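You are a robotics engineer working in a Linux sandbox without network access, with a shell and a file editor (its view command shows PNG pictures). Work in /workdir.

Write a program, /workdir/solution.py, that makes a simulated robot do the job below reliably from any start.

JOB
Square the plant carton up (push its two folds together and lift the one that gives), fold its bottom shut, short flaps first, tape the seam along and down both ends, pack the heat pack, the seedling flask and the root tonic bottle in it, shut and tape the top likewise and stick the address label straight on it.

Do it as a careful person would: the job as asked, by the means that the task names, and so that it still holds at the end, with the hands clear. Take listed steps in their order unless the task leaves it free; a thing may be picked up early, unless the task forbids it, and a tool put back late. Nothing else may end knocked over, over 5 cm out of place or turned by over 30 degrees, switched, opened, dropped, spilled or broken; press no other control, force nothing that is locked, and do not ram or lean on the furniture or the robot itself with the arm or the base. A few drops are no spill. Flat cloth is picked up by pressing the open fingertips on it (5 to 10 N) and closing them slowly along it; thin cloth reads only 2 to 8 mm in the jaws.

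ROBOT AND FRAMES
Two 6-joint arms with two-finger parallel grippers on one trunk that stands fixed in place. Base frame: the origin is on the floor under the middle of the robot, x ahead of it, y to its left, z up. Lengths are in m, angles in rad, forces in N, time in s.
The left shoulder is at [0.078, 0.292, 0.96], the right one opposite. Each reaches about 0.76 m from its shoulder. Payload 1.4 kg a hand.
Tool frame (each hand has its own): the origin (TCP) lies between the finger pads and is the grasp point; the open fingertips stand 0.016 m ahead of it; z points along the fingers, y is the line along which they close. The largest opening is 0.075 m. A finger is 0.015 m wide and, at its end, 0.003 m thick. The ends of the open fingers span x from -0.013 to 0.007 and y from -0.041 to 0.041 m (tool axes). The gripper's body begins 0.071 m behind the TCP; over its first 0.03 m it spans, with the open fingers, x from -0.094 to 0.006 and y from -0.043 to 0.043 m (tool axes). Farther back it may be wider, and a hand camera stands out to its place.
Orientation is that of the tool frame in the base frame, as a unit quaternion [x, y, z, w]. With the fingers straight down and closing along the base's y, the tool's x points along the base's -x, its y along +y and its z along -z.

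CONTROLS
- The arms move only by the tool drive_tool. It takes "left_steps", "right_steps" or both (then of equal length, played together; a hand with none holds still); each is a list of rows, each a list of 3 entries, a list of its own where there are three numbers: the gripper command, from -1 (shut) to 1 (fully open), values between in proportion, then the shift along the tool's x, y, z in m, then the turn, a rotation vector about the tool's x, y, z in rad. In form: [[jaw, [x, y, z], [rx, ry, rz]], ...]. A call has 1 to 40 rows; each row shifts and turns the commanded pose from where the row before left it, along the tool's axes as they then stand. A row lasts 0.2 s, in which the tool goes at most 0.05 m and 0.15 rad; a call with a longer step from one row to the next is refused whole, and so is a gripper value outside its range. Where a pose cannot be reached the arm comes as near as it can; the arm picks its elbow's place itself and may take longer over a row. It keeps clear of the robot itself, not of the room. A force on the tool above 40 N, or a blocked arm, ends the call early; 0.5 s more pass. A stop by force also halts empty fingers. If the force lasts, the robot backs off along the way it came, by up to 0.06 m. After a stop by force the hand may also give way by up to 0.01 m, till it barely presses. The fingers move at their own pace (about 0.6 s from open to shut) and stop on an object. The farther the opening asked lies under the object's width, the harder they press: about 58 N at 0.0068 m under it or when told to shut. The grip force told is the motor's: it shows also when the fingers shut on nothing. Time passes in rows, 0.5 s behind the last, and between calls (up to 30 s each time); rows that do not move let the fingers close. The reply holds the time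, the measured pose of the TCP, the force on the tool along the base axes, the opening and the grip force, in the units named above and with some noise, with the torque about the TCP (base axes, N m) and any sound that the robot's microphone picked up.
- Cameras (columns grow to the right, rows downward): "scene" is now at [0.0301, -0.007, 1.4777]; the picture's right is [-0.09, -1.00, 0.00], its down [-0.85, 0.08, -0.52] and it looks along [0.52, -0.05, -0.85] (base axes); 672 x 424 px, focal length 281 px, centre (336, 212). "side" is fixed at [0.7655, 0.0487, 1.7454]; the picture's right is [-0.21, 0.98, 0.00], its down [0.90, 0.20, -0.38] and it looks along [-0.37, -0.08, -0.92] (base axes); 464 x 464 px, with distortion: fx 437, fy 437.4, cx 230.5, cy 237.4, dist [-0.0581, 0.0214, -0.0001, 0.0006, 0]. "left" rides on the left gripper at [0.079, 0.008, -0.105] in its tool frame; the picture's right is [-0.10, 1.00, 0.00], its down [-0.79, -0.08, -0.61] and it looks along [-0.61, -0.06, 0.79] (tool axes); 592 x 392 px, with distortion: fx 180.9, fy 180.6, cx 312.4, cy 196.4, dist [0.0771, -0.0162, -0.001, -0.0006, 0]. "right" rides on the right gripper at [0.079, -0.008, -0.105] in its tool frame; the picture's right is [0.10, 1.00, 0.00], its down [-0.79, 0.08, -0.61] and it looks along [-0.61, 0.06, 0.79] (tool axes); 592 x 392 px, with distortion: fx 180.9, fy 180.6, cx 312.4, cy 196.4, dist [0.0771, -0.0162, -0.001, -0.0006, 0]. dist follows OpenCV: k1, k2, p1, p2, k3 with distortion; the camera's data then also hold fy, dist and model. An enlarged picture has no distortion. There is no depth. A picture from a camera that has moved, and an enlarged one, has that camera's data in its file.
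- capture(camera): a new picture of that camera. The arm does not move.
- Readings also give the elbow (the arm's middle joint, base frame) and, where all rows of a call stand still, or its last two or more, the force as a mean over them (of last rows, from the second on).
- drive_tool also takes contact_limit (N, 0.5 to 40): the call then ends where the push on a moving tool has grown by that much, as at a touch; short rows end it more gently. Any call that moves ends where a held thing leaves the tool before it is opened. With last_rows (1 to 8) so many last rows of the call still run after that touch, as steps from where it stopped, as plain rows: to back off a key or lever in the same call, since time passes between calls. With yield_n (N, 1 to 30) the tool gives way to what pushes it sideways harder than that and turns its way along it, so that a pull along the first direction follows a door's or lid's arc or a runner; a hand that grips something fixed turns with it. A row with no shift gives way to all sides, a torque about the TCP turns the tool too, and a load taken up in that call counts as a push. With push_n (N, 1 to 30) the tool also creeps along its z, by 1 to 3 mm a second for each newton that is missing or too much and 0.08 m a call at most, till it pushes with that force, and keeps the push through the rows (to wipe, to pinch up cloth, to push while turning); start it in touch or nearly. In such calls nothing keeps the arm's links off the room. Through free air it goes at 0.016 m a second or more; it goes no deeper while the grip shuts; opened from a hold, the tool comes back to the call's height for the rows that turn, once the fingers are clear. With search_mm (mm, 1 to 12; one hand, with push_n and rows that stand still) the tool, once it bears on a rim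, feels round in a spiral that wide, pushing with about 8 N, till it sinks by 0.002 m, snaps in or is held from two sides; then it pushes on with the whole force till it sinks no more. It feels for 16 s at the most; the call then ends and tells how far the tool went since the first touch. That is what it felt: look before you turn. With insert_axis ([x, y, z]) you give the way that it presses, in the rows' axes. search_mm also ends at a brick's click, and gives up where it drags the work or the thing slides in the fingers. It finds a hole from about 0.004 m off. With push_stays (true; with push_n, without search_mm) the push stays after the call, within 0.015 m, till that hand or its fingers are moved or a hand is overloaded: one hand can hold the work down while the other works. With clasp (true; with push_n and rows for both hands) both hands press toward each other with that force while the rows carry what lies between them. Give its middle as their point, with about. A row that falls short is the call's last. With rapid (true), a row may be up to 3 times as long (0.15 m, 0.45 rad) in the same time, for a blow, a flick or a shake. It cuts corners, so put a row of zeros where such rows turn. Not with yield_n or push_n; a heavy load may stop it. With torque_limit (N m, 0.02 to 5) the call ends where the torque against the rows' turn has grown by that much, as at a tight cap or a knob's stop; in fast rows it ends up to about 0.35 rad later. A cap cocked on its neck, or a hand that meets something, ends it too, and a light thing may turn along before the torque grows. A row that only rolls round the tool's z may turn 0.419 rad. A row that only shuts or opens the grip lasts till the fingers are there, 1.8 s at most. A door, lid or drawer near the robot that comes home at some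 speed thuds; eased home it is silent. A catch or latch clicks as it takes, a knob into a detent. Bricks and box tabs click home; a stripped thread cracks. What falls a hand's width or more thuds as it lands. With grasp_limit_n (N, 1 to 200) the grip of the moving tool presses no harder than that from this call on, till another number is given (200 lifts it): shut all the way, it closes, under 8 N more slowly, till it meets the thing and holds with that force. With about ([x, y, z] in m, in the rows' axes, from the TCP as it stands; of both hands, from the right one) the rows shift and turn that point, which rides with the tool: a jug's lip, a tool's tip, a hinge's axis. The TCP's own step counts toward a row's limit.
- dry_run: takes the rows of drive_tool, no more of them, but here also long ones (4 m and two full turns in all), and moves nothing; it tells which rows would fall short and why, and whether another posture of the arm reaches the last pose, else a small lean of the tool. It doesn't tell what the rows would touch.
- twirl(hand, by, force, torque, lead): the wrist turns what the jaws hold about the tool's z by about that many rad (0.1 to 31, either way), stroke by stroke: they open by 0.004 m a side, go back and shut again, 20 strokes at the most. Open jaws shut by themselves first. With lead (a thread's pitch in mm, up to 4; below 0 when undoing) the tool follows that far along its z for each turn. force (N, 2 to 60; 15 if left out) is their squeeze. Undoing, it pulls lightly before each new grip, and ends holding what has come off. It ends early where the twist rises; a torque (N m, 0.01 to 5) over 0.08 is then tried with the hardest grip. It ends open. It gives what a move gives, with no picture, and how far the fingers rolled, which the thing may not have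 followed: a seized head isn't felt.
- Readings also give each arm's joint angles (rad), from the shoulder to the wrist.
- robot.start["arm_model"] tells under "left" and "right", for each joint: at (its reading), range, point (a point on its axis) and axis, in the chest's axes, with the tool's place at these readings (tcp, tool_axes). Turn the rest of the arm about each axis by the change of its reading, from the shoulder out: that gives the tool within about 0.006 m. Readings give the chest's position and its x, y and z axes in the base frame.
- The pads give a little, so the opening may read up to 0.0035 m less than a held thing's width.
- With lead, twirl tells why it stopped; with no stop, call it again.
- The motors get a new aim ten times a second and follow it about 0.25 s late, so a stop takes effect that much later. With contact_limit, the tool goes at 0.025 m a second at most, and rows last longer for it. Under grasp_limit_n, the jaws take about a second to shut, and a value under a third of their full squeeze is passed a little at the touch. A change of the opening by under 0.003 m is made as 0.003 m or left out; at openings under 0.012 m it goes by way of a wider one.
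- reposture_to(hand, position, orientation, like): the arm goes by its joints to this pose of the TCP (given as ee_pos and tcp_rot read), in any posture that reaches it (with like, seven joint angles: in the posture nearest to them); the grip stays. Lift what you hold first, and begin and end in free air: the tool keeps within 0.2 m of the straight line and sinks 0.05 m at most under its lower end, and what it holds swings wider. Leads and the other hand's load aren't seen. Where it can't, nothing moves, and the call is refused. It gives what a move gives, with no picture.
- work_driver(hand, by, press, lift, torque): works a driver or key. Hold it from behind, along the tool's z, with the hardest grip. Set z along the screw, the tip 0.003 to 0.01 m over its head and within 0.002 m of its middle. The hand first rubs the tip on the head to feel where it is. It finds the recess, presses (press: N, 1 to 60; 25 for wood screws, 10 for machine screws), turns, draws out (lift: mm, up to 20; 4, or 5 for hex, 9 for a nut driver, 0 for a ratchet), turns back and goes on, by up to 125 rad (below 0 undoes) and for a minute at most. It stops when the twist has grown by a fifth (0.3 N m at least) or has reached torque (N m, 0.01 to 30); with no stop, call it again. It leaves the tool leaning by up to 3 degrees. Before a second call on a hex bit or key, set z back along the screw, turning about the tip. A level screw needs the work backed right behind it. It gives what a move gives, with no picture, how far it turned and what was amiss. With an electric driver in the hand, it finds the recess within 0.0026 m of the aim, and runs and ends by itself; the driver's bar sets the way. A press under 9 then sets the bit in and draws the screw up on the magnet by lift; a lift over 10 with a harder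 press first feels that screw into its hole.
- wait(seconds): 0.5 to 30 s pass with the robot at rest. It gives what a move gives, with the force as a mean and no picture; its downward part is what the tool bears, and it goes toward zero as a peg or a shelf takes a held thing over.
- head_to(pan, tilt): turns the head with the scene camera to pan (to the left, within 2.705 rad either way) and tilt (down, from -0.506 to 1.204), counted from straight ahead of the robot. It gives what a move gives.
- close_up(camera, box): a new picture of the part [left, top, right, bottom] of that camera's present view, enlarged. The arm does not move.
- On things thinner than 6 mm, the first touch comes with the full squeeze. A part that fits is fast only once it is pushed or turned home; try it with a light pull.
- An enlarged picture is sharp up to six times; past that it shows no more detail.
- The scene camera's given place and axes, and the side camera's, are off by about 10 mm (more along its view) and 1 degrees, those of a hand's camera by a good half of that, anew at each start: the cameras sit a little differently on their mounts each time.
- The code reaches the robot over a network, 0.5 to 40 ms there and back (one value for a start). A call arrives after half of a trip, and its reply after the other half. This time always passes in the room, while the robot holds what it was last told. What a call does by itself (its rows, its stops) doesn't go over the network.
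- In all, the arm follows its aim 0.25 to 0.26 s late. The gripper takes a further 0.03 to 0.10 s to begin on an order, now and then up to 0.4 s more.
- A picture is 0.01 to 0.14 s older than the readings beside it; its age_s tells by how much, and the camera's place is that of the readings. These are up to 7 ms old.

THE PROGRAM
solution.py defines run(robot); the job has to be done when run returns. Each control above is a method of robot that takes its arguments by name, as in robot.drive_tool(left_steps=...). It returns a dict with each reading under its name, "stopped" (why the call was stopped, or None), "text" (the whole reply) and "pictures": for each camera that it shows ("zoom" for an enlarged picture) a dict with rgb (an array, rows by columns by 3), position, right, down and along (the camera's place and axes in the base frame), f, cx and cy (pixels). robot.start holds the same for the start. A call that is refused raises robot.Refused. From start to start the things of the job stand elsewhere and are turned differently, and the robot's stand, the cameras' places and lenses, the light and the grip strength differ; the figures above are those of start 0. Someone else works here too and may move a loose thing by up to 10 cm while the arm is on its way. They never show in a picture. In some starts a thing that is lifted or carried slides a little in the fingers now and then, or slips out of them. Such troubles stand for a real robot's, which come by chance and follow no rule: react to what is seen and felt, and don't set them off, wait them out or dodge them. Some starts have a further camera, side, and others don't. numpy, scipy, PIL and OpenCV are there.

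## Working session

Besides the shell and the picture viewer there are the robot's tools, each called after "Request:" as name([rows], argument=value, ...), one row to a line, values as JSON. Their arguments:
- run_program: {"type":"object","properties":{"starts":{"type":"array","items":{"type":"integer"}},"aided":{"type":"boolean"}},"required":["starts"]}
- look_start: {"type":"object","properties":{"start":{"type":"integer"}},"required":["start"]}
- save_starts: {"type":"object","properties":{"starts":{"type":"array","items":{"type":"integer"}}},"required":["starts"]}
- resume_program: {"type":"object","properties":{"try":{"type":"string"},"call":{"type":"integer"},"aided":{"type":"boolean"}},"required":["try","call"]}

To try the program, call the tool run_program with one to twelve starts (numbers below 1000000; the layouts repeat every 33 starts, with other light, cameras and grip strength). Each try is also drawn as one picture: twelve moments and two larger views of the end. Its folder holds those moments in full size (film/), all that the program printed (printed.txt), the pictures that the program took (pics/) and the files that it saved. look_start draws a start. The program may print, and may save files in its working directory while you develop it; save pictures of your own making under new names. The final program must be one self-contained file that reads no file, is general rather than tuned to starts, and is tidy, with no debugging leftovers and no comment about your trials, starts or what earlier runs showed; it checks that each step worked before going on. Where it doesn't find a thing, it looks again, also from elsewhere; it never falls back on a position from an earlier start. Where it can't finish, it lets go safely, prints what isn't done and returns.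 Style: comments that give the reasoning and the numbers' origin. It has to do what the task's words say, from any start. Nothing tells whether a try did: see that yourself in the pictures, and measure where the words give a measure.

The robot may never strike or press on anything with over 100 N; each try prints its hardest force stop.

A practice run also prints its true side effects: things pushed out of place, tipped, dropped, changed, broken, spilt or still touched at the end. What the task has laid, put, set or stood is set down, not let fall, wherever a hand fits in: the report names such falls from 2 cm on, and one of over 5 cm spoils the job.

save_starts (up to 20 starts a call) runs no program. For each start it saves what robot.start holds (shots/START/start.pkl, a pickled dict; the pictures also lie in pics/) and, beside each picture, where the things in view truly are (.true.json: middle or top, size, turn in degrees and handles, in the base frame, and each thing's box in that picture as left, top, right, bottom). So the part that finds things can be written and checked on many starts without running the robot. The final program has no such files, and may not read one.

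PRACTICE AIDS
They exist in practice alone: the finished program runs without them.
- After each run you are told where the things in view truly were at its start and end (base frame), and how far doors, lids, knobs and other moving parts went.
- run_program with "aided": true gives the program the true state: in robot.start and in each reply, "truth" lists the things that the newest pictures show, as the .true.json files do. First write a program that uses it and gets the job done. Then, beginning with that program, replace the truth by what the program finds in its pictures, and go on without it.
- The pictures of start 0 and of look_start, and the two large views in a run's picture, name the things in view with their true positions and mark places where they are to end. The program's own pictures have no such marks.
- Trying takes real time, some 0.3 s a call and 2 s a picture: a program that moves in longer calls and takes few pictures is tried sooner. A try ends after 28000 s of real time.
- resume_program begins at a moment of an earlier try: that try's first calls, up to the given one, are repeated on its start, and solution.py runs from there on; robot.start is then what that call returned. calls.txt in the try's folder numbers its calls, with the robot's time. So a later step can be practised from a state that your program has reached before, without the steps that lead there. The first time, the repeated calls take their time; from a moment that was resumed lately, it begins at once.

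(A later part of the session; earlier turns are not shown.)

Request:
run_program(starts=[286,287,288,289,290,291,292,293,294,295,296], aided=true)

```text
start 286: the program ran to its end; ended at 1339 s after 832 calls; force stops 0; side effects: none; picture: runs/163_start286/film.png
truly, at the start (base frame, m): heat pack middle [0.542, 0.188, 0.751], turned 112.0 degrees; plant carton inside top [0.426, 0.02, 0.818], turned -90.0 degrees; seedling flask middle [0.333, 0.211, 0.779], turned 162.0 degrees; root tonic bottle middle [0.64, 0.088, 0.781], turned -117.0 degrees; address label middle [0.513, -0.36, 0.815], turned -90.0 degrees; plant carton back bottom flap middle [0.382, -0.13, 0.751], turned to 0.0 degrees (shut 90.0, open 0.0); plant carton left bottom flap middle [0.386, 0.055, 0.748], turned to 0.0 degrees (shut 90.0, open 0.0); plant carton back wall middle [0.476, -0.13, 0.751], turned to 178.0 degrees (shut 90.0, open 0.0); plant carton front bottom flap middle [0.382, 0.02, 0.742], turned to 0.0 degrees (shut 90.0, open 0.0); plant carton left wall middle [0.476, 0.055, 0.748], turned to 2.0 degrees (shut 90.0, open 0.0); plant carton back top flap middle [0.57, -0.13, 0.751], turned to 0.0 degrees (shut 90.0, open 0.0); green tape gun middle [0.507, 0.329, 0.769], turned 2.0 degrees; plant carton left top flap middle [0.566, 0.055, 0.748], turned to 0.0 degrees (shut 90.0, open 0.0); label feeder middle [0.539, -0.36, 0.777], turned -90.0 degrees; plant carton front top flap middle [0.57, 0.02, 0.742], turned to 0.0 degrees (shut 90.0, open 0.0)
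truly, at the end (base frame, m): plant carton middle [0.495, -0.014, 0.797], turned -144.0 degrees; heat pack middle [0.385, 0.03, 0.758], turned 35.0 degrees; plant carton inside top [0.45, 0.048, 0.748], turned -144.0 degrees; seedling flask middle [0.473, 0.034, 0.783], turned -62.0 degrees; root tonic bottle middle [0.443, 0.089, 0.784], turned -147.0 degrees; address label middle [0.434, 0.08, 0.855], turned -55.0 degrees; pot deck middle [0.518, -0.645, 0.754], turned -2.0 degrees; label feeder middle [0.539, -0.36, 0.777], turned -90.0 degrees; green tape gun middle [0.497, 0.327, 0.769], turned 3.0 degrees; parts block middle [0.408, -0.87, 0.748], turned -90.0 degrees
truly, parts that move: plant carton back bottom flap turns from 90 (shut) to 0 (open) degrees: 0 at the start, -18.9 to 90.5 on the way, 90 at the end; plant carton left bottom flap turns from 90 (shut) to 0 (open) degrees: 0 at the start, 0 to 149.7 on the way, 89.7 at the end; plant carton back wall turns from 90 (shut) to 0 (open) degrees: 178 at the start, 45 to 178 on the way, 89.8 at the end; plant carton front bottom flap turns from 90 (shut) to 0 (open) degrees: 0 at the start, -1.5 to 90.5 on the way, 90 at the end; plant carton left wall turns from 90 (shut) to 0 (open) degrees: 2 at the start, 2 to 135 on the way, 90.2 at the end; plant carton back top flap turns from 90 (shut) to 0 (open) degrees: 0 at the start, -1.2 to 90.5 on the way, 90.4 at the end; plant carton left top flap turns from 90 (shut) to 0 (open) degrees: 0 at the start, -1.5 to 152.3 on the way, 92.1 at the end; plant carton front top flap turns from 90 (shut) to 0 (open) degrees: 0 at the start, -1.7 to 90.5 on the way, 90.4 at the end

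start 287: the program ran to its end; ended at 1314 s after 813 calls; force stops 0; side effects: none; picture: runs/163_start287/film.png
truly, at the start (base frame, m): heat pack middle [0.562, 0.251, 0.751], turned 17.0 degrees; plant carton inside top [0.438, 0.061, 0.818], turned -85.0 degrees; seedling flask middle [0.372, 0.216, 0.779], turned -14.0 degrees; root tonic bottle middle [0.669, 0.003, 0.781], turned 116.0 degrees; address label middle [0.629, -0.327, 0.815], turned -76.0 degrees; plant carton back bottom flap middle [0.407, -0.092, 0.751], turned to 0.0 degrees (shut 90.0, open 0.0); plant carton back wall middle [0.5, -0.084, 0.751], turned to 178.0 degrees (shut 90.0, open 0.0); plant carton left bottom flap middle [0.394, 0.092, 0.748], turned to 0.0 degrees (shut 90.0, open 0.0); plant carton front bottom flap middle [0.394, 0.057, 0.742], turned to 0.0 degrees (shut 90.0, open 0.0); plant carton left wall middle [0.484, 0.1, 0.748], turned to 2.0 degrees (shut 90.0, open 0.0); plant carton back top flap middle [0.594, -0.076, 0.751], turned to 0.0 degrees (shut 90.0, open 0.0); plant carton left top flap middle [0.574, 0.108, 0.748], turned to 0.0 degrees (shut 90.0, open 0.0); plant carton front top flap middle [0.581, 0.073, 0.742], turned to 0.0 degrees (shut 90.0, open 0.0); green tape gun middle [0.541, 0.371, 0.769], turned 1.0 degrees; label feeder middle [0.654, -0.32, 0.777], turned -76.0 degrees
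truly, at the end (base frame, m): plant carton middle [0.491, -0.023, 0.797], turned -149.0 degrees; heat pack middle [0.388, 0.036, 0.758], turned -148.0 degrees; plant carton inside top [0.451, 0.043, 0.748], turned -149.0 degrees; seedling flask middle [0.469, 0.019, 0.783], turned 130.0 degrees; root tonic bottle middle [0.447, 0.083, 0.784], turned 108.0 degrees; address label middle [0.437, 0.076, 0.855], turned -59.0 degrees; pot deck middle [0.518, -0.595, 0.754], turned -2.0 degrees; parts block middle [0.408, -0.82, 0.748], turned -90.0 degrees; green tape gun middle [0.531, 0.365, 0.769], turned 1.0 degrees
truly, parts that move: plant carton back bottom flap turns from 90 (shut) to 0 (open) degrees: 0 at the start, -19.3 to 90.4 on the way, 90 at the end; plant carton back wall turns from 90 (shut) to 0 (open) degrees: 178 at the start, 45 to 178 on the way, 88.5 at the end; plant carton left bottom flap turns from 90 (shut) to 0 (open) degrees: 0 at the start, 0 to 155.3 on the way, 89.7 at the end; plant carton front bottom flap turns from 90 (shut) to 0 (open) degrees: 0 at the start, -0.2 to 90.5 on the way, 90 at the end; plant carton left wall turns from 90 (shut) to 0 (open) degrees: 2 at the start, 2 to 135 on the way, 91.5 at the end; plant carton back top flap turns from 90 (shut) to 0 (open) degrees: 0 at the start, -2 to 90.4 on the way, 90.4 at the end; plant carton left top flap turns from 90 (shut) to 0 (open) degrees: 0 at the start, -1.5 to 157.8 on the way, 92.8 at the end; plant carton front top flap turns from 90 (shut) to 0 (open) degrees: 0 at the start, -2.3 to 90.4 on the way, 90.3 at the end

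start 288: the program ran to its end; ended at 1337 s after 825 calls; force stops 0; side effects: none; picture: runs/163_start288/film.png
truly, at the start (base frame, m): heat pack middle [0.432, 0.24, 0.751], turned 87.0 degrees; plant carton inside top [0.426, 0.07, 0.818], turned -90.0 degrees; seedling flask middle [0.645, 0.077, 0.779], turned -20.0 degrees; root tonic bottle middle [0.366, 0.274, 0.781], turned 168.0 degrees; address label middle [0.513, -0.31, 0.815], turned -90.0 degrees; plant carton back bottom flap middle [0.382, -0.08, 0.751], turned to 0.0 degrees (shut 90.0, open 0.0); plant carton front bottom flap middle [0.382, 0.07, 0.742], turned to 0.0 degrees (shut 90.0, open 0.0); plant carton left bottom flap middle [0.386, 0.105, 0.748], turned to 0.0 degrees (shut 90.0, open 0.0); plant carton back wall middle [0.476, -0.08, 0.751], turned to 178.0 degrees (shut 90.0, open 0.0); plant carton left wall middle [0.476, 0.105, 0.748], turned to 2.0 degrees (shut 90.0, open 0.0); plant carton back top flap middle [0.57, -0.08, 0.751], turned to 0.0 degrees (shut 90.0, open 0.0); green tape gun middle [0.507, 0.379, 0.769], turned 2.0 degrees; plant carton left top flap middle [0.566, 0.105, 0.748], turned to 0.0 degrees (shut 90.0, open 0.0); plant carton front top flap middle [0.57, 0.07, 0.742], turned to 0.0 degrees (shut 90.0, open 0.0); label feeder middle [0.539, -0.31, 0.777], turned -90.0 degrees
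truly, at the end (base frame, m): plant carton middle [0.497, -0.024, 0.797], turned -150.0 degrees; heat pack middle [0.407, 0.035, 0.758], turned 31.0 degrees; plant carton inside top [0.459, 0.043, 0.748], turned -150.0 degrees; seedling flask middle [0.479, 0.007, 0.783], turned 132.0 degrees; root tonic bottle middle [0.454, 0.083, 0.784], turned 130.0 degrees; address label middle [0.444, 0.076, 0.855], turned -61.0 degrees; pot deck middle [0.518, -0.595, 0.754], turned -2.0 degrees; green tape gun middle [0.499, 0.378, 0.769], turned 3.0 degrees; parts block middle [0.408, -0.82, 0.748], turned -90.0 degrees; label feeder middle [0.539, -0.31, 0.777], turned -90.0 degrees
truly, parts that move: plant carton back bottom flap turns from 90 (shut) to 0 (open) degrees: 0 at the start, -19.7 to 90.5 on the way, 90 at the end; plant carton front bottom flap turns from 90 (shut) to 0 (open) degrees: 0 at the start, -0.1 to 90.5 on the way, 90 at the end; plant carton left bottom flap turns from 90 (shut) to 0 (open) degrees: 0 at the start, 0 to 156.1 on the way, 89.7 at the end; plant carton back wall turns from 90 (shut) to 0 (open) degrees: 178 at the start, 45 to 178 on the way, 90.9 at the end; plant carton left wall turns from 90 (shut) to 0 (open) degrees: 2 at the start, 2 to 135 on the way, 89.1 at the end; plant carton back top flap turns from 90 (shut) to 0 (open) degrees: 0 at the start, -0.8 to 90.5 on the way, 90.5 at the end; plant carton left top flap turns from 90 (shut) to 0 (open) degrees: 0 at the start, 0 to 154.5 on the way, 92.2 at the end; plant carton front top flap turns from 90 (shut) to 0 (open) degrees: 0 at the start, -1.1 to 90.5 on the way, 90.4 at the end

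start 289: the program ran to its end; ended at 1414 s after 863 calls; force stops 0; side effects: none; picture: runs/163_start289/film.png
truly, at the start (base frame, m): heat pack middle [0.469, 0.209, 0.751], turned 2.0 degrees; plant carton inside top [0.374, -0.005, 0.818], turned -99.0 degrees; seedling flask middle [0.316, 0.219, 0.779], turned 47.0 degrees; root tonic bottle middle [0.596, 0.102, 0.781], turned 114.0 degrees; address label middle [0.391, -0.371, 0.815], turned -112.0 degrees; plant carton back bottom flap middle [0.307, -0.146, 0.751], turned to 0.0 degrees (shut 90.0, open 0.0); plant carton left bottom flap middle [0.34, 0.036, 0.748], turned to 0.0 degrees (shut 90.0, open 0.0); plant carton back wall middle [0.399, -0.161, 0.751], turned to 178.0 degrees (shut 90.0, open 0.0); plant carton front bottom flap middle [0.331, 0.002, 0.742], turned to 0.0 degrees (shut 90.0, open 0.0); plant carton left wall middle [0.429, 0.022, 0.748], turned to 2.0 degrees (shut 90.0, open 0.0); plant carton back top flap middle [0.492, -0.176, 0.751], turned to 0.0 degrees (shut 90.0, open 0.0); plant carton left top flap middle [0.518, 0.007, 0.748], turned to 0.0 degrees (shut 90.0, open 0.0); plant carton front top flap middle [0.516, -0.028, 0.742], turned to 0.0 degrees (shut 90.0, open 0.0); label feeder middle [0.415, -0.381, 0.777], turned -112.0 degrees; green tape gun middle [0.534, 0.327, 0.769], turned 1.0 degrees
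truly, at the end (base frame, m): plant carton middle [0.49, -0.022, 0.797], turned -151.0 degrees; heat pack middle [0.387, 0.037, 0.758], turned -149.0 degrees; plant carton inside top [0.452, 0.045, 0.748], turned -151.0 degrees; seedling flask middle [0.468, 0.018, 0.783], turned 172.0 degrees; root tonic bottle middle [0.449, 0.087, 0.784], turned 154.0 degrees; address label middle [0.439, 0.079, 0.855], turned -61.0 degrees; label feeder middle [0.415, -0.381, 0.777], turned -112.0 degrees; pot deck middle [0.468, -0.645, 0.754], turned -2.0 degrees; folded green t-shirt middle [0.605, 0.611, 0.769], turned -89.0 degrees; parts block middle [0.358, -0.87, 0.748], turned -90.0 degrees; folded green t-shirt middle [0.613, 0.602, 0.749], turned -91.0 degrees; green tape gun middle [0.529, 0.326, 0.769], turned 3.0 degrees
truly, parts that move: plant carton back bottom flap turns from 90 (shut) to 0 (open) degrees: 0 at the start, -23.8 to 90.3 on the way, 90 at the end; plant carton left bottom flap turns from 90 (shut) to 0 (open) degrees: 0 at the start, 0 to 151.4 on the way, 89.7 at the end; plant carton back wall turns from 90 (shut) to 0 (open) degrees: 178 at the start, 45 to 178 on the way, 88.4 at the end; plant carton front bottom flap turns from 90 (shut) to 0 (open) degrees: 0 at the start, -0.1 to 90.3 on the way, 90 at the end; plant carton left wall turns from 90 (shut) to 0 (open) degrees: 2 at the start, 2 to 135 on the way, 91.6 at the end; plant carton back top flap turns from 90 (shut) to 0 (open) degrees: 0 at the start, -1.3 to 90.4 on the way, 90.3 at the end; plant carton left top flap turns from 90 (shut) to 0 (open) degrees: 0 at the start, -0.3 to 156 on the way, 91.5 at the end; plant carton front top flap turns from 90 (shut) to 0 (open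) degrees: 0 at the start, -2 to 90.4 on the way, 90.3 at the end

start 290: the program ran to its end; ended at 1359 s after 853 calls; force stops 0; side effects: none; picture: runs/163_start290/film.png
truly, at the start (base frame, m): heat pack middle [0.633, 0.326, 0.751], turned 66.0 degrees; plant carton inside top [0.407, 0.161, 0.818], turned -89.0 degrees; seedling flask middle [0.474, 0.358, 0.779], turned 77.0 degrees; root tonic bottle middle [0.645, 0.145, 0.781], turned 169.0 degrees; address label middle [0.643, -0.194, 0.815], turned -104.0 degrees; plant carton left bottom flap middle [0.366, 0.195, 0.748], turned to 0.0 degrees (shut 90.0, open 0.0); plant carton front bottom flap middle [0.363, 0.16, 0.742], turned to 0.0 degrees (shut 90.0, open 0.0); plant carton left wall middle [0.456, 0.197, 0.748], turned to 2.0 degrees (shut 90.0, open 0.0); plant carton left top flap middle [0.546, 0.199, 0.748], turned to 0.0 degrees (shut 90.0, open 0.0); plant carton front top flap middle [0.55, 0.164, 0.742], turned to 0.0 degrees (shut 90.0, open 0.0); plant carton back bottom flap middle [0.366, 0.01, 0.751], turned to 0.0 degrees (shut 90.0, open 0.0); pot deck middle [0.568, -0.495, 0.754], turned -2.0 degrees; plant carton back wall middle [0.459, 0.012, 0.751], turned to 178.0 degrees (shut 90.0, open 0.0); green tape gun middle [0.547, 0.481, 0.769], turned 1.0 degrees; plant carton right bottom flap middle [0.37, -0.025, 0.744], turned to -0.0 degrees (shut 90.0, open 0.0); plant carton right wall middle [0.46, -0.023, 0.744], turned to 2.0 degrees (shut 90.0, open 0.0)
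truly, at the end (base frame, m): plant carton middle [0.504, -0.012, 0.797], turned -151.0 degrees; heat pack middle [0.398, 0.043, 0.758], turned -150.0 degrees; plant carton inside top [0.467, 0.055, 0.748], turned -151.0 degrees; seedling flask middle [0.484, 0.027, 0.783], turned -132.0 degrees; root tonic bottle middle [0.457, 0.101, 0.784], turned 73.0 degrees; address label middle [0.449, 0.088, 0.855], turned -62.0 degrees; parts block middle [0.458, -0.72, 0.748], turned -90.0 degrees; level float middle [0.458, -0.763, 0.789], turned -90.0 degrees; green tape gun middle [0.544, 0.477, 0.769], turned 2.0 degrees; level tube middle [0.458, -0.812, 0.78], turned -90.0 degrees; pot deck middle [0.568, -0.495, 0.754], turned -2.0 degrees
truly, parts that move: plant carton left bottom flap turns from 90 (shut) to 0 (open) degrees: 0 at the start, 0 to 153.4 on the way, 89.7 at the end; plant carton front bottom flap turns from 90 (shut) to 0 (open) degrees: 0 at the start, -1.4 to 90.3 on the way, 90 at the end; plant carton left wall turns from 90 (shut) to 0 (open) degrees: 2 at the start, 2 to 135 on the way, 89.3 at the end; plant carton left top flap turns from 90 (shut) to 0 (open) degrees: 0 at the start, -0.3 to 154.7 on the way, 93.4 at the end; plant carton front top flap turns from 90 (shut) to 0 (open) degrees: 0 at the start, -1.7 to 90.5 on the way, 90.5 at the end; plant carton back bottom flap turns from 90 (shut) to 0 (open) degrees: 0 at the start, -20.6 to 90.3 on the way, 90 at the end; plant carton back wall turns from 90 (shut) to 0 (open) degrees: 178 at the start, 45 to 178 on the way, 90.7 at the end; plant carton right bottom flap turns from 90 (shut) to 0 (open) degrees: -0 at the start, -0.1 to 150.4 on the way, 89.7 at the end

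start 291: the program ran to its end; ended at 1356 s after 831 calls; force stops 0; side effects: none; picture: runs/163_start291/film.png
truly, at the start (base frame, m): plant carton middle [0.454, 0.023, 0.742], turned -103.0 degrees; heat pack middle [0.587, 0.249, 0.751], turned 23.0 degrees; plant carton inside top [0.405, 0.034, 0.818], turned -103.0 degrees; seedling flask middle [0.427, 0.246, 0.779], turned 153.0 degrees; root tonic bottle middle [0.696, 0.004, 0.781], turned 30.0 degrees; address label middle [0.589, -0.315, 0.815], turned -96.0 degrees; plant carton back bottom flap middle [0.329, -0.103, 0.751], turned to 0.0 degrees (shut 90.0, open 0.0); plant carton right bottom flap middle [0.325, -0.138, 0.744], turned to -0.0 degrees (shut 90.0, open 0.0); plant carton back wall middle [0.421, -0.123, 0.751], turned to 178.0 degrees (shut 90.0, open 0.0); plant carton front bottom flap middle [0.362, 0.044, 0.742], turned to 0.0 degrees (shut 90.0, open 0.0); plant carton left bottom flap middle [0.374, 0.077, 0.748], turned to 0.0 degrees (shut 90.0, open 0.0); plant carton left wall middle [0.461, 0.057, 0.748], turned to 2.0 degrees (shut 90.0, open 0.0); plant carton back top flap middle [0.512, -0.144, 0.751], turned to 0.0 degrees (shut 90.0, open 0.0); plant carton front top flap middle [0.545, 0.003, 0.742], turned to 0.0 degrees (shut 90.0, open 0.0); plant carton left top flap middle [0.549, 0.038, 0.748], turned to 0.0 degrees (shut 90.0, open 0.0); green tape gun middle [0.538, 0.387, 0.769], turned 3.0 degrees
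truly, at the end (base frame, m): plant carton middle [0.488, -0.024, 0.797], turned -152.0 degrees; heat pack middle [0.386, 0.036, 0.758], turned -152.0 degrees; plant carton inside top [0.452, 0.043, 0.748], turned -152.0 degrees; seedling flask middle [0.473, 0.015, 0.783], turned -72.0 degrees; root tonic bottle middle [0.446, 0.085, 0.784], turned 16.0 degrees; address label middle [0.442, 0.078, 0.855], turned -63.0 degrees; pot deck middle [0.518, -0.595, 0.754], turned -2.0 degrees; parts block middle [0.408, -0.82, 0.748], turned -90.0 degrees; level float middle [0.408, -0.863, 0.789], turned -90.0 degrees; green tape gun middle [0.533, 0.384, 0.769], turned 3.0 degrees
truly, parts that move: plant carton back bottom flap turns from 90 (shut) to 0 (open) degrees: 0 at the start, -19.9 to 90.4 on the way, 90 at the end; plant carton right bottom flap turns from 90 (shut) to 0 (open) degrees: -0 at the start, -0.1 to 159.3 on the way, 89.7 at the end; plant carton back wall turns from 90 (shut) to 0 (open) degrees: 178 at the start, 45 to 178 on the way, 89.1 at the end; plant carton front bottom flap turns from 90 (shut) to 0 (open) degrees: 0 at the start, -0.2 to 90.5 on the way, 90 at the end; plant carton left bottom flap turns from 90 (shut) to 0 (open) degrees: 0 at the start, 0 to 152.4 on the way, 89.7 at the end; plant carton left wall turns from 90 (shut) to 0 (open) degrees: 2 at the start, 2 to 135 on the way, 90.9 at the end; plant carton back top flap turns from 90 (shut) to 0 (open) degrees: 0 at the start, -1 to 90.4 on the way, 90.4 at the end; plant carton front top flap turns from 90 (shut) to 0 (open) degrees: 0 at the start, -2.4 to 90.5 on the way, 90.4 at the end

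start 292: the program ran to its end; ended at 3536 s after 3458 calls; force stops 0; side effects: heat pack was let fall 4 cm into its place; picture: runs/163_start292/film.png
truly, at the start (base frame, m): heat pack middle [0.716, 0.251, 0.751], turned 86.0 degrees; plant carton inside top [0.488, 0.125, 0.818], turned -108.0 degrees; seedling flask middle [0.419, 0.301, 0.779], turned -144.0 degrees; root tonic bottle middle [0.516, 0.322, 0.781], turned -29.0 degrees; address label middle [0.459, -0.263, 0.815], turned -113.0 degrees; plant carton back bottom flap middle [0.4, -0.005, 0.751], turned to 0.0 degrees (shut 90.0, open 0.0); plant carton right bottom flap middle [0.393, -0.039, 0.744], turned to -0.0 degrees (shut 90.0, open 0.0); plant carton back wall middle [0.49, -0.033, 0.751], turned to 178.0 degrees (shut 90.0, open 0.0); plant carton front bottom flap middle [0.446, 0.138, 0.742], turned to 0.0 degrees (shut 90.0, open 0.0); plant carton left bottom flap middle [0.46, 0.17, 0.748], turned to 0.0 degrees (shut 90.0, open 0.0); plant carton back top flap middle [0.579, -0.062, 0.751], turned to 0.0 degrees (shut 90.0, open 0.0); plant carton left wall middle [0.546, 0.143, 0.748], turned to 2.0 degrees (shut 90.0, open 0.0); label feeder middle [0.483, -0.273, 0.777], turned -113.0 degrees; plant carton front top flap middle [0.625, 0.081, 0.742], turned to 0.0 degrees (shut 90.0, open 0.0)
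truly, at the end (base frame, m): plant carton middle [0.491, 0.136, 0.742], turned -91.0 degrees; heat pack middle [0.427, 0.344, 0.751], turned -172.0 degrees; plant carton inside top [0.441, 0.137, 0.819], turned -91.0 degrees; seedling flask middle [0.489, 0.439, 0.779], turned -124.0 degrees; root tonic bottle middle [0.394, 0.441, 0.781], turned -5.0 degrees; address label middle [0.459, -0.263, 0.815], turned -113.0 degrees; plant carton left bottom flap middle [0.402, 0.173, 0.748], turned to 0.4 degrees (shut 90.0, open 0.0); plant carton left wall middle [0.492, 0.171, 0.748], turned to 2.0 degrees (shut 90.0, open 0.0); plant carton front bottom flap middle [0.397, 0.138, 0.742], turned to 0.0 degrees (shut 90.0, open 0.0); plant carton left top flap middle [0.582, 0.169, 0.748], turned to 0.1 degrees (shut 90.0, open 0.0); plant carton front top flap middle [0.585, 0.134, 0.742], turned to 0.0 degrees (shut 90.0, open 0.0); green tape gun middle [0.293, 0.684, 0.769], turned -27.0 degrees; plant carton back bottom flap middle [0.394, -0.012, 0.751], turned to 0.5 degrees (shut 90.0, open 0.0); plant carton back wall middle [0.488, -0.014, 0.751], turned to 178.0 degrees (shut 90.0, open 0.0); plant carton back top flap middle [0.582, -0.016, 0.751], turned to 0.0 degrees (shut 90.0, open 0.0); parts block middle [0.458, -0.77, 0.748], turned -90.0 degrees
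truly, parts that move: plant carton back bottom flap turns from 90 (shut) to 0 (open) degrees: 0 at the start, 0 to 0.5 on the way, 0.5 at the end; plant carton right bottom flap turns from 90 (shut) to 0 (open) degrees: -0 at the start, -0 to -0 on the way, -0 at the end; plant carton back wall turns from 90 (shut) to 0 (open) degrees: 178 at the start, 178 to 178 on the way, 178 at the end; plant carton front bottom flap turns from 90 (shut) to 0 (open) degrees: 0 at the start, 0 to 0.1 on the way, 0 at the end; plant carton left bottom flap turns from 90 (shut) to 0 (open) degrees: 0 at the start, 0 to 0.4 on the way, 0.4 at the end; plant carton back top flap turns from 90 (shut) to 0 (open) degrees: 0 at the start, 0 to 0 on the way, 0 at the end; plant carton left wall turns from 90 (shut) to 0 (open) degrees: 2 at the start, 2 to 2 on the way, 2 at the end; plant carton front top flap turns from 90 (shut) to 0 (open) degrees: 0 at the start, 0 to 0 on the way, 0 at the end
EXC <run_path>.Mishap: stopped in row 1 (left hand): the held thing left the tool; the commanded pose is

start 293: the program ran to its end; ended at 1404 s after 908 calls; force stops 0; side effects: none; picture: runs/163_start293/film.png
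truly, at the start (base frame, m): heat pack middle [0.578, 0.255, 0.751], turned -3.0 degrees; plant carton inside top [0.426, 0.07, 0.818], turned -90.0 degrees; seedling flask middle [0.473, 0.247, 0.779], turned 43.0 degrees; root tonic bottle middle [0.648, 0.157, 0.781], turned 104.0 degrees; address label middle [0.513, -0.31, 0.815], turned -90.0 degrees; plant carton back bottom flap middle [0.382, -0.08, 0.751], turned to 0.0 degrees (shut 90.0, open 0.0); plant carton left bottom flap middle [0.386, 0.105, 0.748], turned to 0.0 degrees (shut 90.0, open 0.0); plant carton front bottom flap middle [0.382, 0.07, 0.742], turned to 0.0 degrees (shut 90.0, open 0.0); plant carton back wall middle [0.476, -0.08, 0.751], turned to 178.0 degrees (shut 90.0, open 0.0); plant carton left wall middle [0.476, 0.105, 0.748], turned to 2.0 degrees (shut 90.0, open 0.0); green tape gun middle [0.507, 0.379, 0.769], turned 2.0 degrees; plant carton left top flap middle [0.566, 0.105, 0.748], turned to 0.0 degrees (shut 90.0, open 0.0); plant carton back top flap middle [0.57, -0.08, 0.751], turned to 0.0 degrees (shut 90.0, open 0.0); plant carton front top flap middle [0.57, 0.07, 0.742], turned to 0.0 degrees (shut 90.0, open 0.0); label feeder middle [0.539, -0.31, 0.777], turned -90.0 degrees
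truly, at the end (base frame, m): plant carton middle [0.49, -0.027, 0.797], turned -150.0 degrees; heat pack middle [0.389, 0.025, 0.758], turned -151.0 degrees; plant carton inside top [0.451, 0.039, 0.748], turned -150.0 degrees; seedling flask middle [0.472, 0.01, 0.783], turned -170.0 degrees; root tonic bottle middle [0.437, 0.081, 0.784], turned 66.0 degrees; address label middle [0.43, 0.074, 0.855], turned -60.0 degrees; pot deck middle [0.518, -0.595, 0.754], turned -2.0 degrees; green tape gun middle [0.503, 0.375, 0.769], turned 2.0 degrees; parts block middle [0.408, -0.82, 0.748], turned -90.0 degrees; level float middle [0.408, -0.863, 0.789], turned -90.0 degrees; label feeder middle [0.539, -0.31, 0.777], turned -90.0 degrees
truly, parts that move: plant carton back bottom flap turns from 90 (shut) to 0 (open) degrees: 0 at the start, -18.4 to 90.4 on the way, 90 at the end; plant carton left bottom flap turns from 90 (shut) to 0 (open) degrees: 0 at the start, 0 to 154.8 on the way, 89.7 at the end; plant carton front bottom flap turns from 90 (shut) to 0 (open) degrees: 0 at the start, -0.9 to 90.4 on the way, 90 at the end; plant carton back wall turns from 90 (shut) to 0 (open) degrees: 178 at the start, 45 to 178 on the way, 89.6 at the end; plant carton left wall turns from 90 (shut) to 0 (open) degrees: 2 at the start, 2 to 135 on the way, 90.4 at the end; plant carton left top flap turns from 90 (shut) to 0 (open) degrees: 0 at the start, 0 to 157.8 on the way, 94 at the end; plant carton back top flap turns from 90 (shut) to 0 (open) degrees: 0 at the start, -0.9 to 90.6 on the way, 90.5 at the end; plant carton front top flap turns from 90 (shut) to 0 (open) degrees: 0 at the start, -2.1 to 90.5 on the way, 90.4 at the end

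start 294: the program ran to its end; ended at 1354 s after 837 calls; force stops 0; side effects: none; picture: runs/163_start294/film.png
truly, at the start (base frame, m): plant carton middle [0.492, 0.056, 0.742], turned -95.0 degrees; heat pack middle [0.613, 0.245, 0.751], turned -16.0 degrees; plant carton inside top [0.443, 0.061, 0.818], turned -95.0 degrees; seedling flask middle [0.356, 0.234, 0.779], turned -132.0 degrees; root tonic bottle middle [0.431, 0.239, 0.781], turned 90.0 degrees; address label middle [0.451, -0.276, 0.815], turned -104.0 degrees; plant carton back bottom flap middle [0.384, -0.084, 0.751], turned to 0.0 degrees (shut 90.0, open 0.0); plant carton left bottom flap middle [0.406, 0.1, 0.748], turned to 0.0 degrees (shut 90.0, open 0.0); plant carton front bottom flap middle [0.398, 0.065, 0.742], turned to 0.0 degrees (shut 90.0, open 0.0); plant carton back wall middle [0.478, -0.093, 0.751], turned to 178.0 degrees (shut 90.0, open 0.0); plant carton left wall middle [0.495, 0.091, 0.748], turned to 2.0 degrees (shut 90.0, open 0.0); green tape gun middle [0.52, 0.372, 0.769], turned -1.0 degrees; label feeder middle [0.476, -0.282, 0.777], turned -104.0 degrees; plant carton back top flap middle [0.571, -0.102, 0.751], turned to 0.0 degrees (shut 90.0, open 0.0); plant carton left top flap middle [0.585, 0.083, 0.748], turned to 0.0 degrees (shut 90.0, open 0.0); plant carton front top flap middle [0.585, 0.047, 0.742], turned to 0.0 degrees (shut 90.0, open 0.0)
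truly, at the end (base frame, m): plant carton middle [0.485, -0.014, 0.797], turned -151.0 degrees; heat pack middle [0.387, 0.04, 0.758], turned -150.0 degrees; plant carton inside top [0.447, 0.053, 0.748], turned -151.0 degrees; seedling flask middle [0.47, 0.017, 0.783], turned -39.0 degrees; address label middle [0.432, 0.084, 0.855], turned -61.0 degrees; pot deck middle [0.518, -0.595, 0.754], turned -2.0 degrees; parts block middle [0.408, -0.82, 0.748], turned -90.0 degrees; label feeder middle [0.476, -0.282, 0.777], turned -104.0 degrees; green tape gun middle [0.515, 0.372, 0.769], turned 0.0 degrees; level float middle [0.408, -0.863, 0.789], turned -90.0 degrees
truly, parts that move: plant carton back bottom flap turns from 90 (shut) to 0 (open) degrees: 0 at the start, -23.5 to 90.4 on the way, 90 at the end; plant carton left bottom flap turns from 90 (shut) to 0 (open) degrees: 0 at the start, 0 to 151.2 on the way, 89.7 at the end; plant carton front bottom flap turns from 90 (shut) to 0 (open) degrees: 0 at the start, -0.6 to 90.4 on the way, 90 at the end; plant carton back wall turns from 90 (shut) to 0 (open) degrees: 178 at the start, 45 to 178 on the way, 90.1 at the end; plant carton left wall turns from 90 (shut) to 0 (open) degrees: 2 at the start, 2 to 135 on the way, 89.9 at the end; plant carton back top flap turns from 90 (shut) to 0 (open) degrees: 0 at the start, -0.7 to 90.5 on the way, 90.5 at the end; plant carton left top flap turns from 90 (shut) to 0 (open) degrees: 0 at the start, -0.4 to 153.1 on the way, 92.2 at the end; plant carton front top flap turns from 90 (shut) to 0 (open) degrees: 0 at the start, -1.9 to 90.5 on the way, 90.4 at the end

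start 295: the program ran to its end; ended at 796 s after 548 calls; force stops 0; side effects: none; picture: runs/163_start295/film.png
truly, at the start (base frame, m): heat pack middle [0.686, 0.205, 0.751], turned -71.0 degrees; plant carton inside top [0.495, 0.068, 0.818], turned -109.0 degrees; seedling flask middle [0.406, 0.244, 0.779], turned -157.0 degrees; root tonic bottle middle [0.497, 0.219, 0.781], turned -50.0 degrees; address label middle [0.495, -0.341, 0.815], turned -109.0 degrees; plant carton back bottom flap middle [0.404, -0.06, 0.751], turned to 0.0 degrees (shut 90.0, open 0.0); plant carton right bottom flap middle [0.397, -0.094, 0.744], turned to -0.0 degrees (shut 90.0, open 0.0); plant carton back wall middle [0.493, -0.09, 0.751], turned to 178.0 degrees (shut 90.0, open 0.0); plant carton front bottom flap middle [0.453, 0.082, 0.742], turned to 0.0 degrees (shut 90.0, open 0.0); plant carton left bottom flap middle [0.468, 0.114, 0.748], turned to 0.0 degrees (shut 90.0, open 0.0); plant carton back top flap middle [0.582, -0.121, 0.751], turned to 0.0 degrees (shut 90.0, open 0.0); plant carton left wall middle [0.553, 0.085, 0.748], turned to 2.0 degrees (shut 90.0, open 0.0); green tape gun middle [0.557, 0.379, 0.769], turned 2.0 degrees; label feeder middle [0.519, -0.35, 0.777], turned -109.0 degrees; plant carton front top flap middle [0.631, 0.021, 0.742], turned to 0.0 degrees (shut 90.0, open 0.0)
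truly, at the end (base frame, m): plant carton middle [0.339, 0.109, 0.797], turned 33.0 degrees; heat pack middle [0.611, 0.345, 0.751], turned 2.0 degrees; plant carton inside top [0.381, 0.044, 0.748], turned 33.0 degrees; seedling flask middle [0.389, 0.389, 0.779], turned -144.0 degrees; root tonic bottle middle [0.473, 0.389, 0.781], turned -32.0 degrees; address label middle [0.495, -0.341, 0.815], turned -109.0 degrees; green tape gun middle [0.291, 0.628, 0.769], turned -26.0 degrees; label feeder middle [0.519, -0.35, 0.777], turned -109.0 degrees; pot deck middle [0.568, -0.595, 0.754], turned -2.0 degrees; parts block middle [0.458, -0.82, 0.748], turned -90.0 degrees
truly, parts that move: plant carton back bottom flap turns from 90 (shut) to 0 (open) degrees: 0 at the start, -19.6 to 90.4 on the way, 90.3 at the end; plant carton right bottom flap turns from 90 (shut) to 0 (open) degrees: -0 at the start, -0.1 to 155.7 on the way, 92 at the end; plant carton back wall turns from 90 (shut) to 0 (open) degrees: 178 at the start, 45 to 178 on the way, 88.5 at the end; plant carton front bottom flap turns from 90 (shut) to 0 (open) degrees: 0 at the start, -0.9 to 90.4 on the way, 90.4 at the end; plant carton left bottom flap turns from 90 (shut) to 0 (open) degrees: 0 at the start, 0 to 152.8 on the way, 90.7 at the end; plant carton back top flap turns from 90 (shut) to 0 (open) degrees: 0 at the start, -0.1 to 3.4 on the way, 0.4 at the end; plant carton left wall turns from 90 (shut) to 0 (open) degrees: 2 at the start, 2 to 135 on the way, 91.5 at the end; plant carton front top flap turns from 90 (shut) to 0 (open) degrees: 0 at the start, -2.3 to 1.4 on the way, 0.9 at the end
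EXC <run_path>.Mishap: no hand finds room to slide the carton

start 296: the program ran to its end; ended at 1432 s after 871 calls; force stops 0; side effects: none; picture: runs/163_start296/film.png
truly, at the start (base frame, m): heat pack middle [0.694, -0.018, 0.751], turned 107.0 degrees; plant carton inside top [0.484, 0.151, 0.818], turned -103.0 degrees; seedling flask middle [0.425, 0.32, 0.779], turned 136.0 degrees; root tonic bottle middle [0.654, 0.334, 0.781], turned -152.0 degrees; address label middle [0.651, -0.184, 0.815], turned -118.0 degrees; plant carton left bottom flap middle [0.452, 0.194, 0.748], turned to 0.0 degrees (shut 90.0, open 0.0); plant carton front bottom flap middle [0.44, 0.16, 0.742], turned to 0.0 degrees (shut 90.0, open 0.0); plant carton left wall middle [0.54, 0.174, 0.748], turned to 2.0 degrees (shut 90.0, open 0.0); plant carton back bottom flap middle [0.408, 0.014, 0.751], turned to 0.0 degrees (shut 90.0, open 0.0); plant carton right bottom flap middle [0.404, -0.021, 0.744], turned to -0.0 degrees (shut 90.0, open 0.0); pot deck middle [0.568, -0.495, 0.754], turned -2.0 degrees; plant carton left top flap middle [0.627, 0.154, 0.748], turned to 0.0 degrees (shut 90.0, open 0.0); plant carton back wall middle [0.499, -0.006, 0.751], turned to 178.0 degrees (shut 90.0, open 0.0); plant carton front top flap middle [0.624, 0.119, 0.742], turned to 0.0 degrees (shut 90.0, open 0.0); green tape gun middle [0.597, 0.441, 0.769], turned 1.0 degrees; plant carton right wall middle [0.491, -0.041, 0.744], turned to 2.0 degrees (shut 90.0, open 0.0)
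truly, at the end (base frame, m): plant carton middle [0.494, -0.021, 0.797], turned -151.0 degrees; heat pack middle [0.396, 0.037, 0.758], turned 32.0 degrees; plant carton inside top [0.456, 0.046, 0.748], turned -151.0 degrees; seedling flask middle [0.481, 0.022, 0.783], turned 171.0 degrees; root tonic bottle middle [0.449, 0.097, 0.784], turned -177.0 degrees; address label middle [0.442, 0.082, 0.855], turned -61.0 degrees; parts block middle [0.458, -0.72, 0.748], turned -90.0 degrees; level float middle [0.458, -0.763, 0.789], turned -90.0 degrees; level tube middle [0.458, -0.812, 0.78], turned -90.0 degrees; pot deck middle [0.568, -0.495, 0.754], turned -2.0 degrees; green tape gun middle [0.591, 0.44, 0.769], turned 2.0 degrees
truly, parts that move: plant carton left bottom flap turns from 90 (shut) to 0 (open) degrees: 0 at the start, 0 to 152.4 on the way, 89.7 at the end; plant carton front bottom flap turns from 90 (shut) to 0 (open) degrees: 0 at the start, -1.5 to 90.6 on the way, 90 at the end; plant carton left wall turns from 90 (shut) to 0 (open) degrees: 2 at the start, 2 to 135 on the way, 90.7 at the end; plant carton back bottom flap turns from 90 (shut) to 0 (open) degrees: 0 at the start, -20.4 to 90.5 on the way, 90 at the end; plant carton right bottom flap turns from 90 (shut) to 0 (open) degrees: -0 at the start, -0.1 to 156.7 on the way, 89.7 at the end; plant carton left top flap turns from 90 (shut) to 0 (open) degrees: 0 at the start, -0.4 to 153.7 on the way, 92.1 at the end; plant carton back wall turns from 90 (shut) to 0 (open) degrees: 178 at the start, 45 to 178 on the way, 89.3 at the end; plant carton front top flap turns from 90 (shut) to 0 (open) degrees: 0 at the start, -1.6 to 90.5 on the way, 90.4 at the end
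```

```bash
cd /workdir; ./dg 163 | cut -c1-200
```

```text
start286: 
start287: 
   S15  !! call 645 drive_tool None ["right hand out of reach, approached as 

start288: 
   S1  !! call 106 drive_tool row 4 (left hand): the held thing left the too | [106] MISHAP row 4 (left hand): the held thing left the tool; the comm

start289: 
   S1  !! call 154 drive_tool row 6 (left hand): the held thing left the too | [154] MISHAP row 6 (left hand): the held thing left the tool; the comm

start290: 
   S1  !! call 134 drive_tool row 4 (left hand): the held thing left the too | [134] MISHAP row 4 (left hand): the held thing left the tool; the comm
   S13  !! call 617 drive_tool row 3 (right hand): the held thing left the to
   S16  !! call 676 drive_tool row 2 (left hand): the held thing left the too | [676] MISHAP row 2 (left hand): the held thing left the tool; the comm

start291: 
   S10 [511] MISHAP the heat pack has been moved

start292: 
   S1 [277] MISHAP the heat pack has been moved |  !! call 300 drive_tool row 4 (left hand): the held thing left the too | [300] MISHAP row 4 (left hand): the held thing left the tool; the comm | [107

start293: 
   S2 [242] MISHAP the fingertips did not get into the carton

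start294: 
start295: 
   S9 [503] MISHAP the jaws missed the flap | [516] MISHAP no hand finds room to slide the carton+++++

start296: 
   S4  !! call 361 drive_tool row 3 (right hand): the held thing left the to |  !! call 362 drive_tool row 1 (left hand): the held thing left the too+
```

```bash
cd /workdir && sed -n '/===== 1/,$p' runs/163_start292/log.txt | grep -v "scene \[\|^   T\|carton False\|\] spot" | cut -c1-210 | head -90
```

```text
===== 1 make room cpu 27
[104] room 0.06683527890481364 0.40716472109518653
[104] fetch bottle 0.0085
[106] see bottle left [0.527  0.3218] -8.311675553085555 share 0.87 moved 0.0035
[110] fallen? bottle [0.5378 0.306 ] score 1.16 share 0.24
[110] last look bottle 0.7446808510638298 0.0027747959608768837
[111] close in [0.0003 0.0008 0.0028]
[116] pick bottle 0.0364 0.038
[123] down bottle [0.0022 0.0013 0.0035]
[134] fetch flask 0.0085
[136] see flask left [0.4316 0.3013] -1.2065758620458487 share 0.93 moved 0.0031
[138] fallen? flask [0.5243 0.381 ] score 0.40 share 0.40
[138] last look flask 0.34782608695652173 0.11749383105097966
[139] close in [-0.0002 -0.0001 -0.0019]
[144] pick flask 0.0519 0.053
[149] down flask [-0.0018  0.0006 -0.0009]
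[160] fetch heat pack -1.0
[160] nudge left [0.7297 0.2475] 88.06251713547574 [ 0.024 -0.025  0.   ] [-0.0587 -0.0382  0.    ] 95.73951021072018
[162] fallen? heat pack [0.7276 0.2774] score 0.29 share 0.02
[162] see heat pack left [0.7405 0.2664] 172.01303619511964 share 0.08 moved 0.0218
   I heat pack [0.716, 0.251, 0.751] y86 t0; flask [0.489, 0.439, 0.779] y-124 t0; bottle [0.394, 0.441, 0.781] y-5 t0; label [0.459, -0.263, 0.815] y-113 t0;
   I heat pack [0.685, 0.212, 0.751] y99 t0; flask [0.489, 0.439, 0.779] y-124 t0; bottle [0.394, 0.441, 0.781] y-5 t0; label [0.459, -0.263, 0.815] y-113 t0;
[177] fetch heat pack -0.016817974867740282
[177] nudge left [0.6987 0.2078] 102.08535468317815 [ 0.024 -0.025  0.   ] [-0.0684 -0.0147  0.    ] 133.0355324110014
[179] see heat pack left [0.6993 0.2104] 100.71252804538466 share 0.97 moved 0.0027
   I heat pack [0.684, 0.211, 0.751] y101 t0; flask [0.489, 0.439, 0.779] y-124 t0; bottle [0.394, 0.441, 0.781] y-5 t0; label [0.459, -0.263, 0.815] y-113 t0;
   I heat pack [0.642, 0.197, 0.751] y125 t0; flask [0.489, 0.439, 0.779] y-124 t0; bottle [0.394, 0.441, 0.781] y-5 t0; label [0.459, -0.263, 0.815] y-113 t0;
[192] fetch heat pack 0.008115314653986565
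[194] see heat pack left [0.6529 0.1949] 127.69613390137036 share 0.99 moved 0.0007
[197] last look heat pack 0.8679245283018868 0.0007653359214044228
[198] close in [-0.0023  0.0002  0.0006]
[203] pick heat pack 0.0496 0.05
[211] down heat pack [ 0.0001 -0.0005 -0.0003]
[220] fetch heat pack 0.0085
[223] see heat pack left [0.4648 0.339 ] 7.281354213484464 share 0.97 moved 0.0034
[227] fallen? heat pack [0.4635 0.3482] score 0.43 share 0.41
[227] last look heat pack 0.5943396226415094 0.002837822866937761
[228] close in [ 0.0003 -0.0006 -0.0001]
[229] pick heat pack 0.0496 0.05
[233] down heat pack [-0.0008  0.0009 -0.0013]
[242] fetch heat pack 0.0085
[246] see heat pack left [0.4596 0.3372] 5.894812413078451 share 0.96 moved 0.0036
[250] fallen? heat pack [0.4053 0.34  ] score 0.41 share 0.29
[250] last look heat pack 0.5849056603773585 0.0027372077475088185
[251] close in [0.0016 0.0011 0.0023]
[256] pick heat pack 0.0494 0.05
[260] down heat pack [-0.0018  0.0015 -0.0015]
[270] fetch heat pack 0.0085
[274] see heat pack left [0.4608 0.3392] 4.5448776635131365 share 0.97 moved 0.0040
[277] fallen? heat pack [0.5065 0.3115] score 0.43 share 0.19
[277] last look heat pack 0.6037735849056604 0.08743765198432944
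[277] MISHAP the heat pack has been moved
   I heat pack [0.512, 0.282, 0.751] y-174 t0; flask [0.489, 0.439, 0.779] y-124 t0; bottle [0.394, 0.441, 0.781] y-5 t0; label [0.459, -0.263, 0.815] y-113 t0; gun [0.202, 0.711, 0.769] y-27 t0;
[287] room 0.06558786680971232 0.4084121331902879
[287] fetch heat pack 0.0085
[291] see heat pack left [0.526  0.2785] 5.633138747453868 share 0.96 moved 0.0019
[293] fallen? heat pack [0.4986 0.2854] score 0.39 share 0.23
[293] last look heat pack 0.5377358490566038 0.0019924288539346214
[294] close in [-0.0009  0.0014  0.0008]
[299] pick heat pack 0.0496 0.05
  !! call 300 drive_tool stopped in row 4 (left hand): the held thing left the tool; the commanded pose is now the measured one []
[300] MISHAP stopped in row 4 (left hand): the held thing left the tool; the commanded pose is now the measured one
   I heat pack [0.504, 0.277, 0.751] y-174 t0; flask [0.489, 0.439, 0.779] y-124 t0; bottle [0.394, 0.441, 0.781] y-5 t0; label [0.459, -0.263, 0.815] y-113 t0;
[312] room 0.06621286680971233 0.40778713319028786
[312] fetch heat pack 0.0085
[314] see heat pack left [0.5175 0.2749] 5.29096025616129 share 0.93 moved 0.0019
[316] fallen? heat pack [0.4907 0.2808] score 0.41 share 0.21
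[316] last look heat pack 0.6037735849056604 0.0009657039157920152
[317] close in [-0.      0.001   0.0006]
[321] pick heat pack 0.0491 0.05
[325] down heat pack [-0.002   0.0001 -0.001 ]
[335] fetch heat pack 0.0085
[337] see heat pack left [0.5377 0.3178] 2.2342652605292352 share 0.82 moved 0.0040
[339] fallen? heat pack [0.502 0.323] score 0.38 share 0.21
[339] last look heat pack 0.5094339622641509 0.0017041445027547457
[340] close in [ 0.0001 -0.0013  0.0009]
[344] pick heat pack 0.0496 0.05
[350] down heat pack [-0.0008 -0.0005  0.0002]
[359] fetch heat pack 0.0085
[361] see heat pack left [0.459  0.3351] 4.071912583835897 share 0.90 moved 0.0046
[364] fallen? heat pack [0.4325 0.3422] score 0.41 share 0.24
[364] last look heat pack 0.5377358490566038 0.0012123749867305434
[365] close in [-0.0022 -0.      0.0002]
[370] pick heat pack 0.0496 0.05
[374] down heat pack [-0.002   0.0003  0.0003]
[384] fetch heat pack 0.0085
[386] see heat pack left [0.4593 0.3358] 6.566181912365099 share 0.88 moved 0.0042
[388] fallen? heat pack [0.4336 0.3414] score 0.43 share 0.25
[388] last look heat pack 0.6698113207547169 0.003905693515926542
[389] close in [-0.0015 -0.0001  0.0002]
```

```bash
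cd /workdir && sed -n '/===== 8/,$p' runs/163_start295/log.txt | grep -v "scene \[\|^   I" | cut -c1-210 | head -50; ./mont 3 450 $(ls runs/163_start295/s_*.png | tail -11 | head -6)
```

```text
===== 8 tip it on end cpu 55
[459] carry 5 12 0.001844959684095357
[459] carry 5 12 0.015
[462] carton False [0.4306 0.0338 0.871 ] 90.0 [50880] fill 0.981 off 0.0059
[468] squeeze 0.004751688488163902
[473] carton False [0.4837 0.     0.871 ] 90.0 [54820, 54820] fill 0.974 off 0.0062
[477] carry 0 3 0.015
[477] with room 0.015 0.017 None
[480] carton False [0.4837 0.     0.871 ] 90.0 [57386] fill 0.981 off 0.0006
[487] squeeze 0.005258736084491469
[492] carton False [0.5088 0.0056 0.8535] 90.0 [29837, 29837, 26929] fill 0.948 off 0.0103
   T  [0.513, 0.08, 0.854] 90.0 89 {}
CKPT 9 497
===== 9 stand it upright cpu 60
[497] pinch 1 left 10 0.02
[497] pinch 1 right 20 -0.0013719521162599002
[499] carton False [0.5075 0.0056 0.8535] 90.0 [28973] fill 0.963 off 0.0012
[501] at flap [ 0.0012 -0.0021  0.0008]
[503] pinch 0.07 0.0034 0.1
[503] MISHAP the jaws missed the flap
   T  [0.513, 0.08, 0.854] 90.0 89 {'Kb': 90.3, 'Kt': 0.4, 'bw': 88.5, 'Fb': 90.4, 'Ft': 0.9, 'Lb': 90.8, 'Lt': 1.3, 'lw': 91.5, 'Rt': 0.9, 'rw': 91.5}
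[511] carton False [0.3869 0.0606 0.8535] 90.0 [43846] fill 0.944 off 0.1647
[512] carton True [0.3838 0.0581 0.8535] 90.0 [26360] fill 0.927 off 0.1698
[516] pinch 1 left 3 -0.012238534680507195
[516] pinch 1 right 25 -0.01530593105438166
[516] slide [0.5 0. ] 1.5707963267948966 -0.012238534680507195
[516] MISHAP no hand finds room to slide the carton
   T  [0.339, 0.109, 0.797] 33.0 90 {}
[518] carton False [0.3838 0.0581 0.8535] 90.0 [35812] fill 0.930 off 0.0015
[522] pinch 1 left 3 -0.010741032044733527
[522] pinch 1 right 25 -0.01530593105438166
[522] slide [0.5 0. ] 1.5707963267948966 -0.010741032044733527
[522] MISHAP no hand finds room to slide the carton
   T  [0.339, 0.109, 0.797] 33.0 90 {}
[524] carton False [0.3838 0.0588 0.8535] 90.0 [35792] fill 0.930 off 0.0006
[528] pinch 1 left 3 -0.010406913424683716
[528] pinch 1 right 25 -0.01530593105438166
[528] slide [0.5 0. ] 1.5707963267948966 -0.010406913424683716
[528] MISHAP no hand finds room to slide the carton
   T  [0.339, 0.109, 0.797] 33.0 90 {}
[530] carton False [0.3838 0.0588 0.8535] 90.0 [35793] fill 0.930 off 0.0000
[534] pinch 1 left 3 -0.010406913424683716
[534] pinch 1 right 25 -0.01530593105438166
[534] slide [0.5 0. ] 1.5707963267948966 -0.010406913424683716
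[534] MISHAP no hand finds room to slide the carton
   T  [0.339, 0.109, 0.797] 33.0 90 {}
[536] carton False [0.3838 0.0588 0.8535] 90.0 [35749] fill 0.930 off 0.0000
[540] pinch 1 left 3 -0.010406913424683716
[540] pinch 1 right 25 -0.01530593105438166
[540] slide [0.5 0. ] 1.5707963267948966 -0.010406913424683716
```

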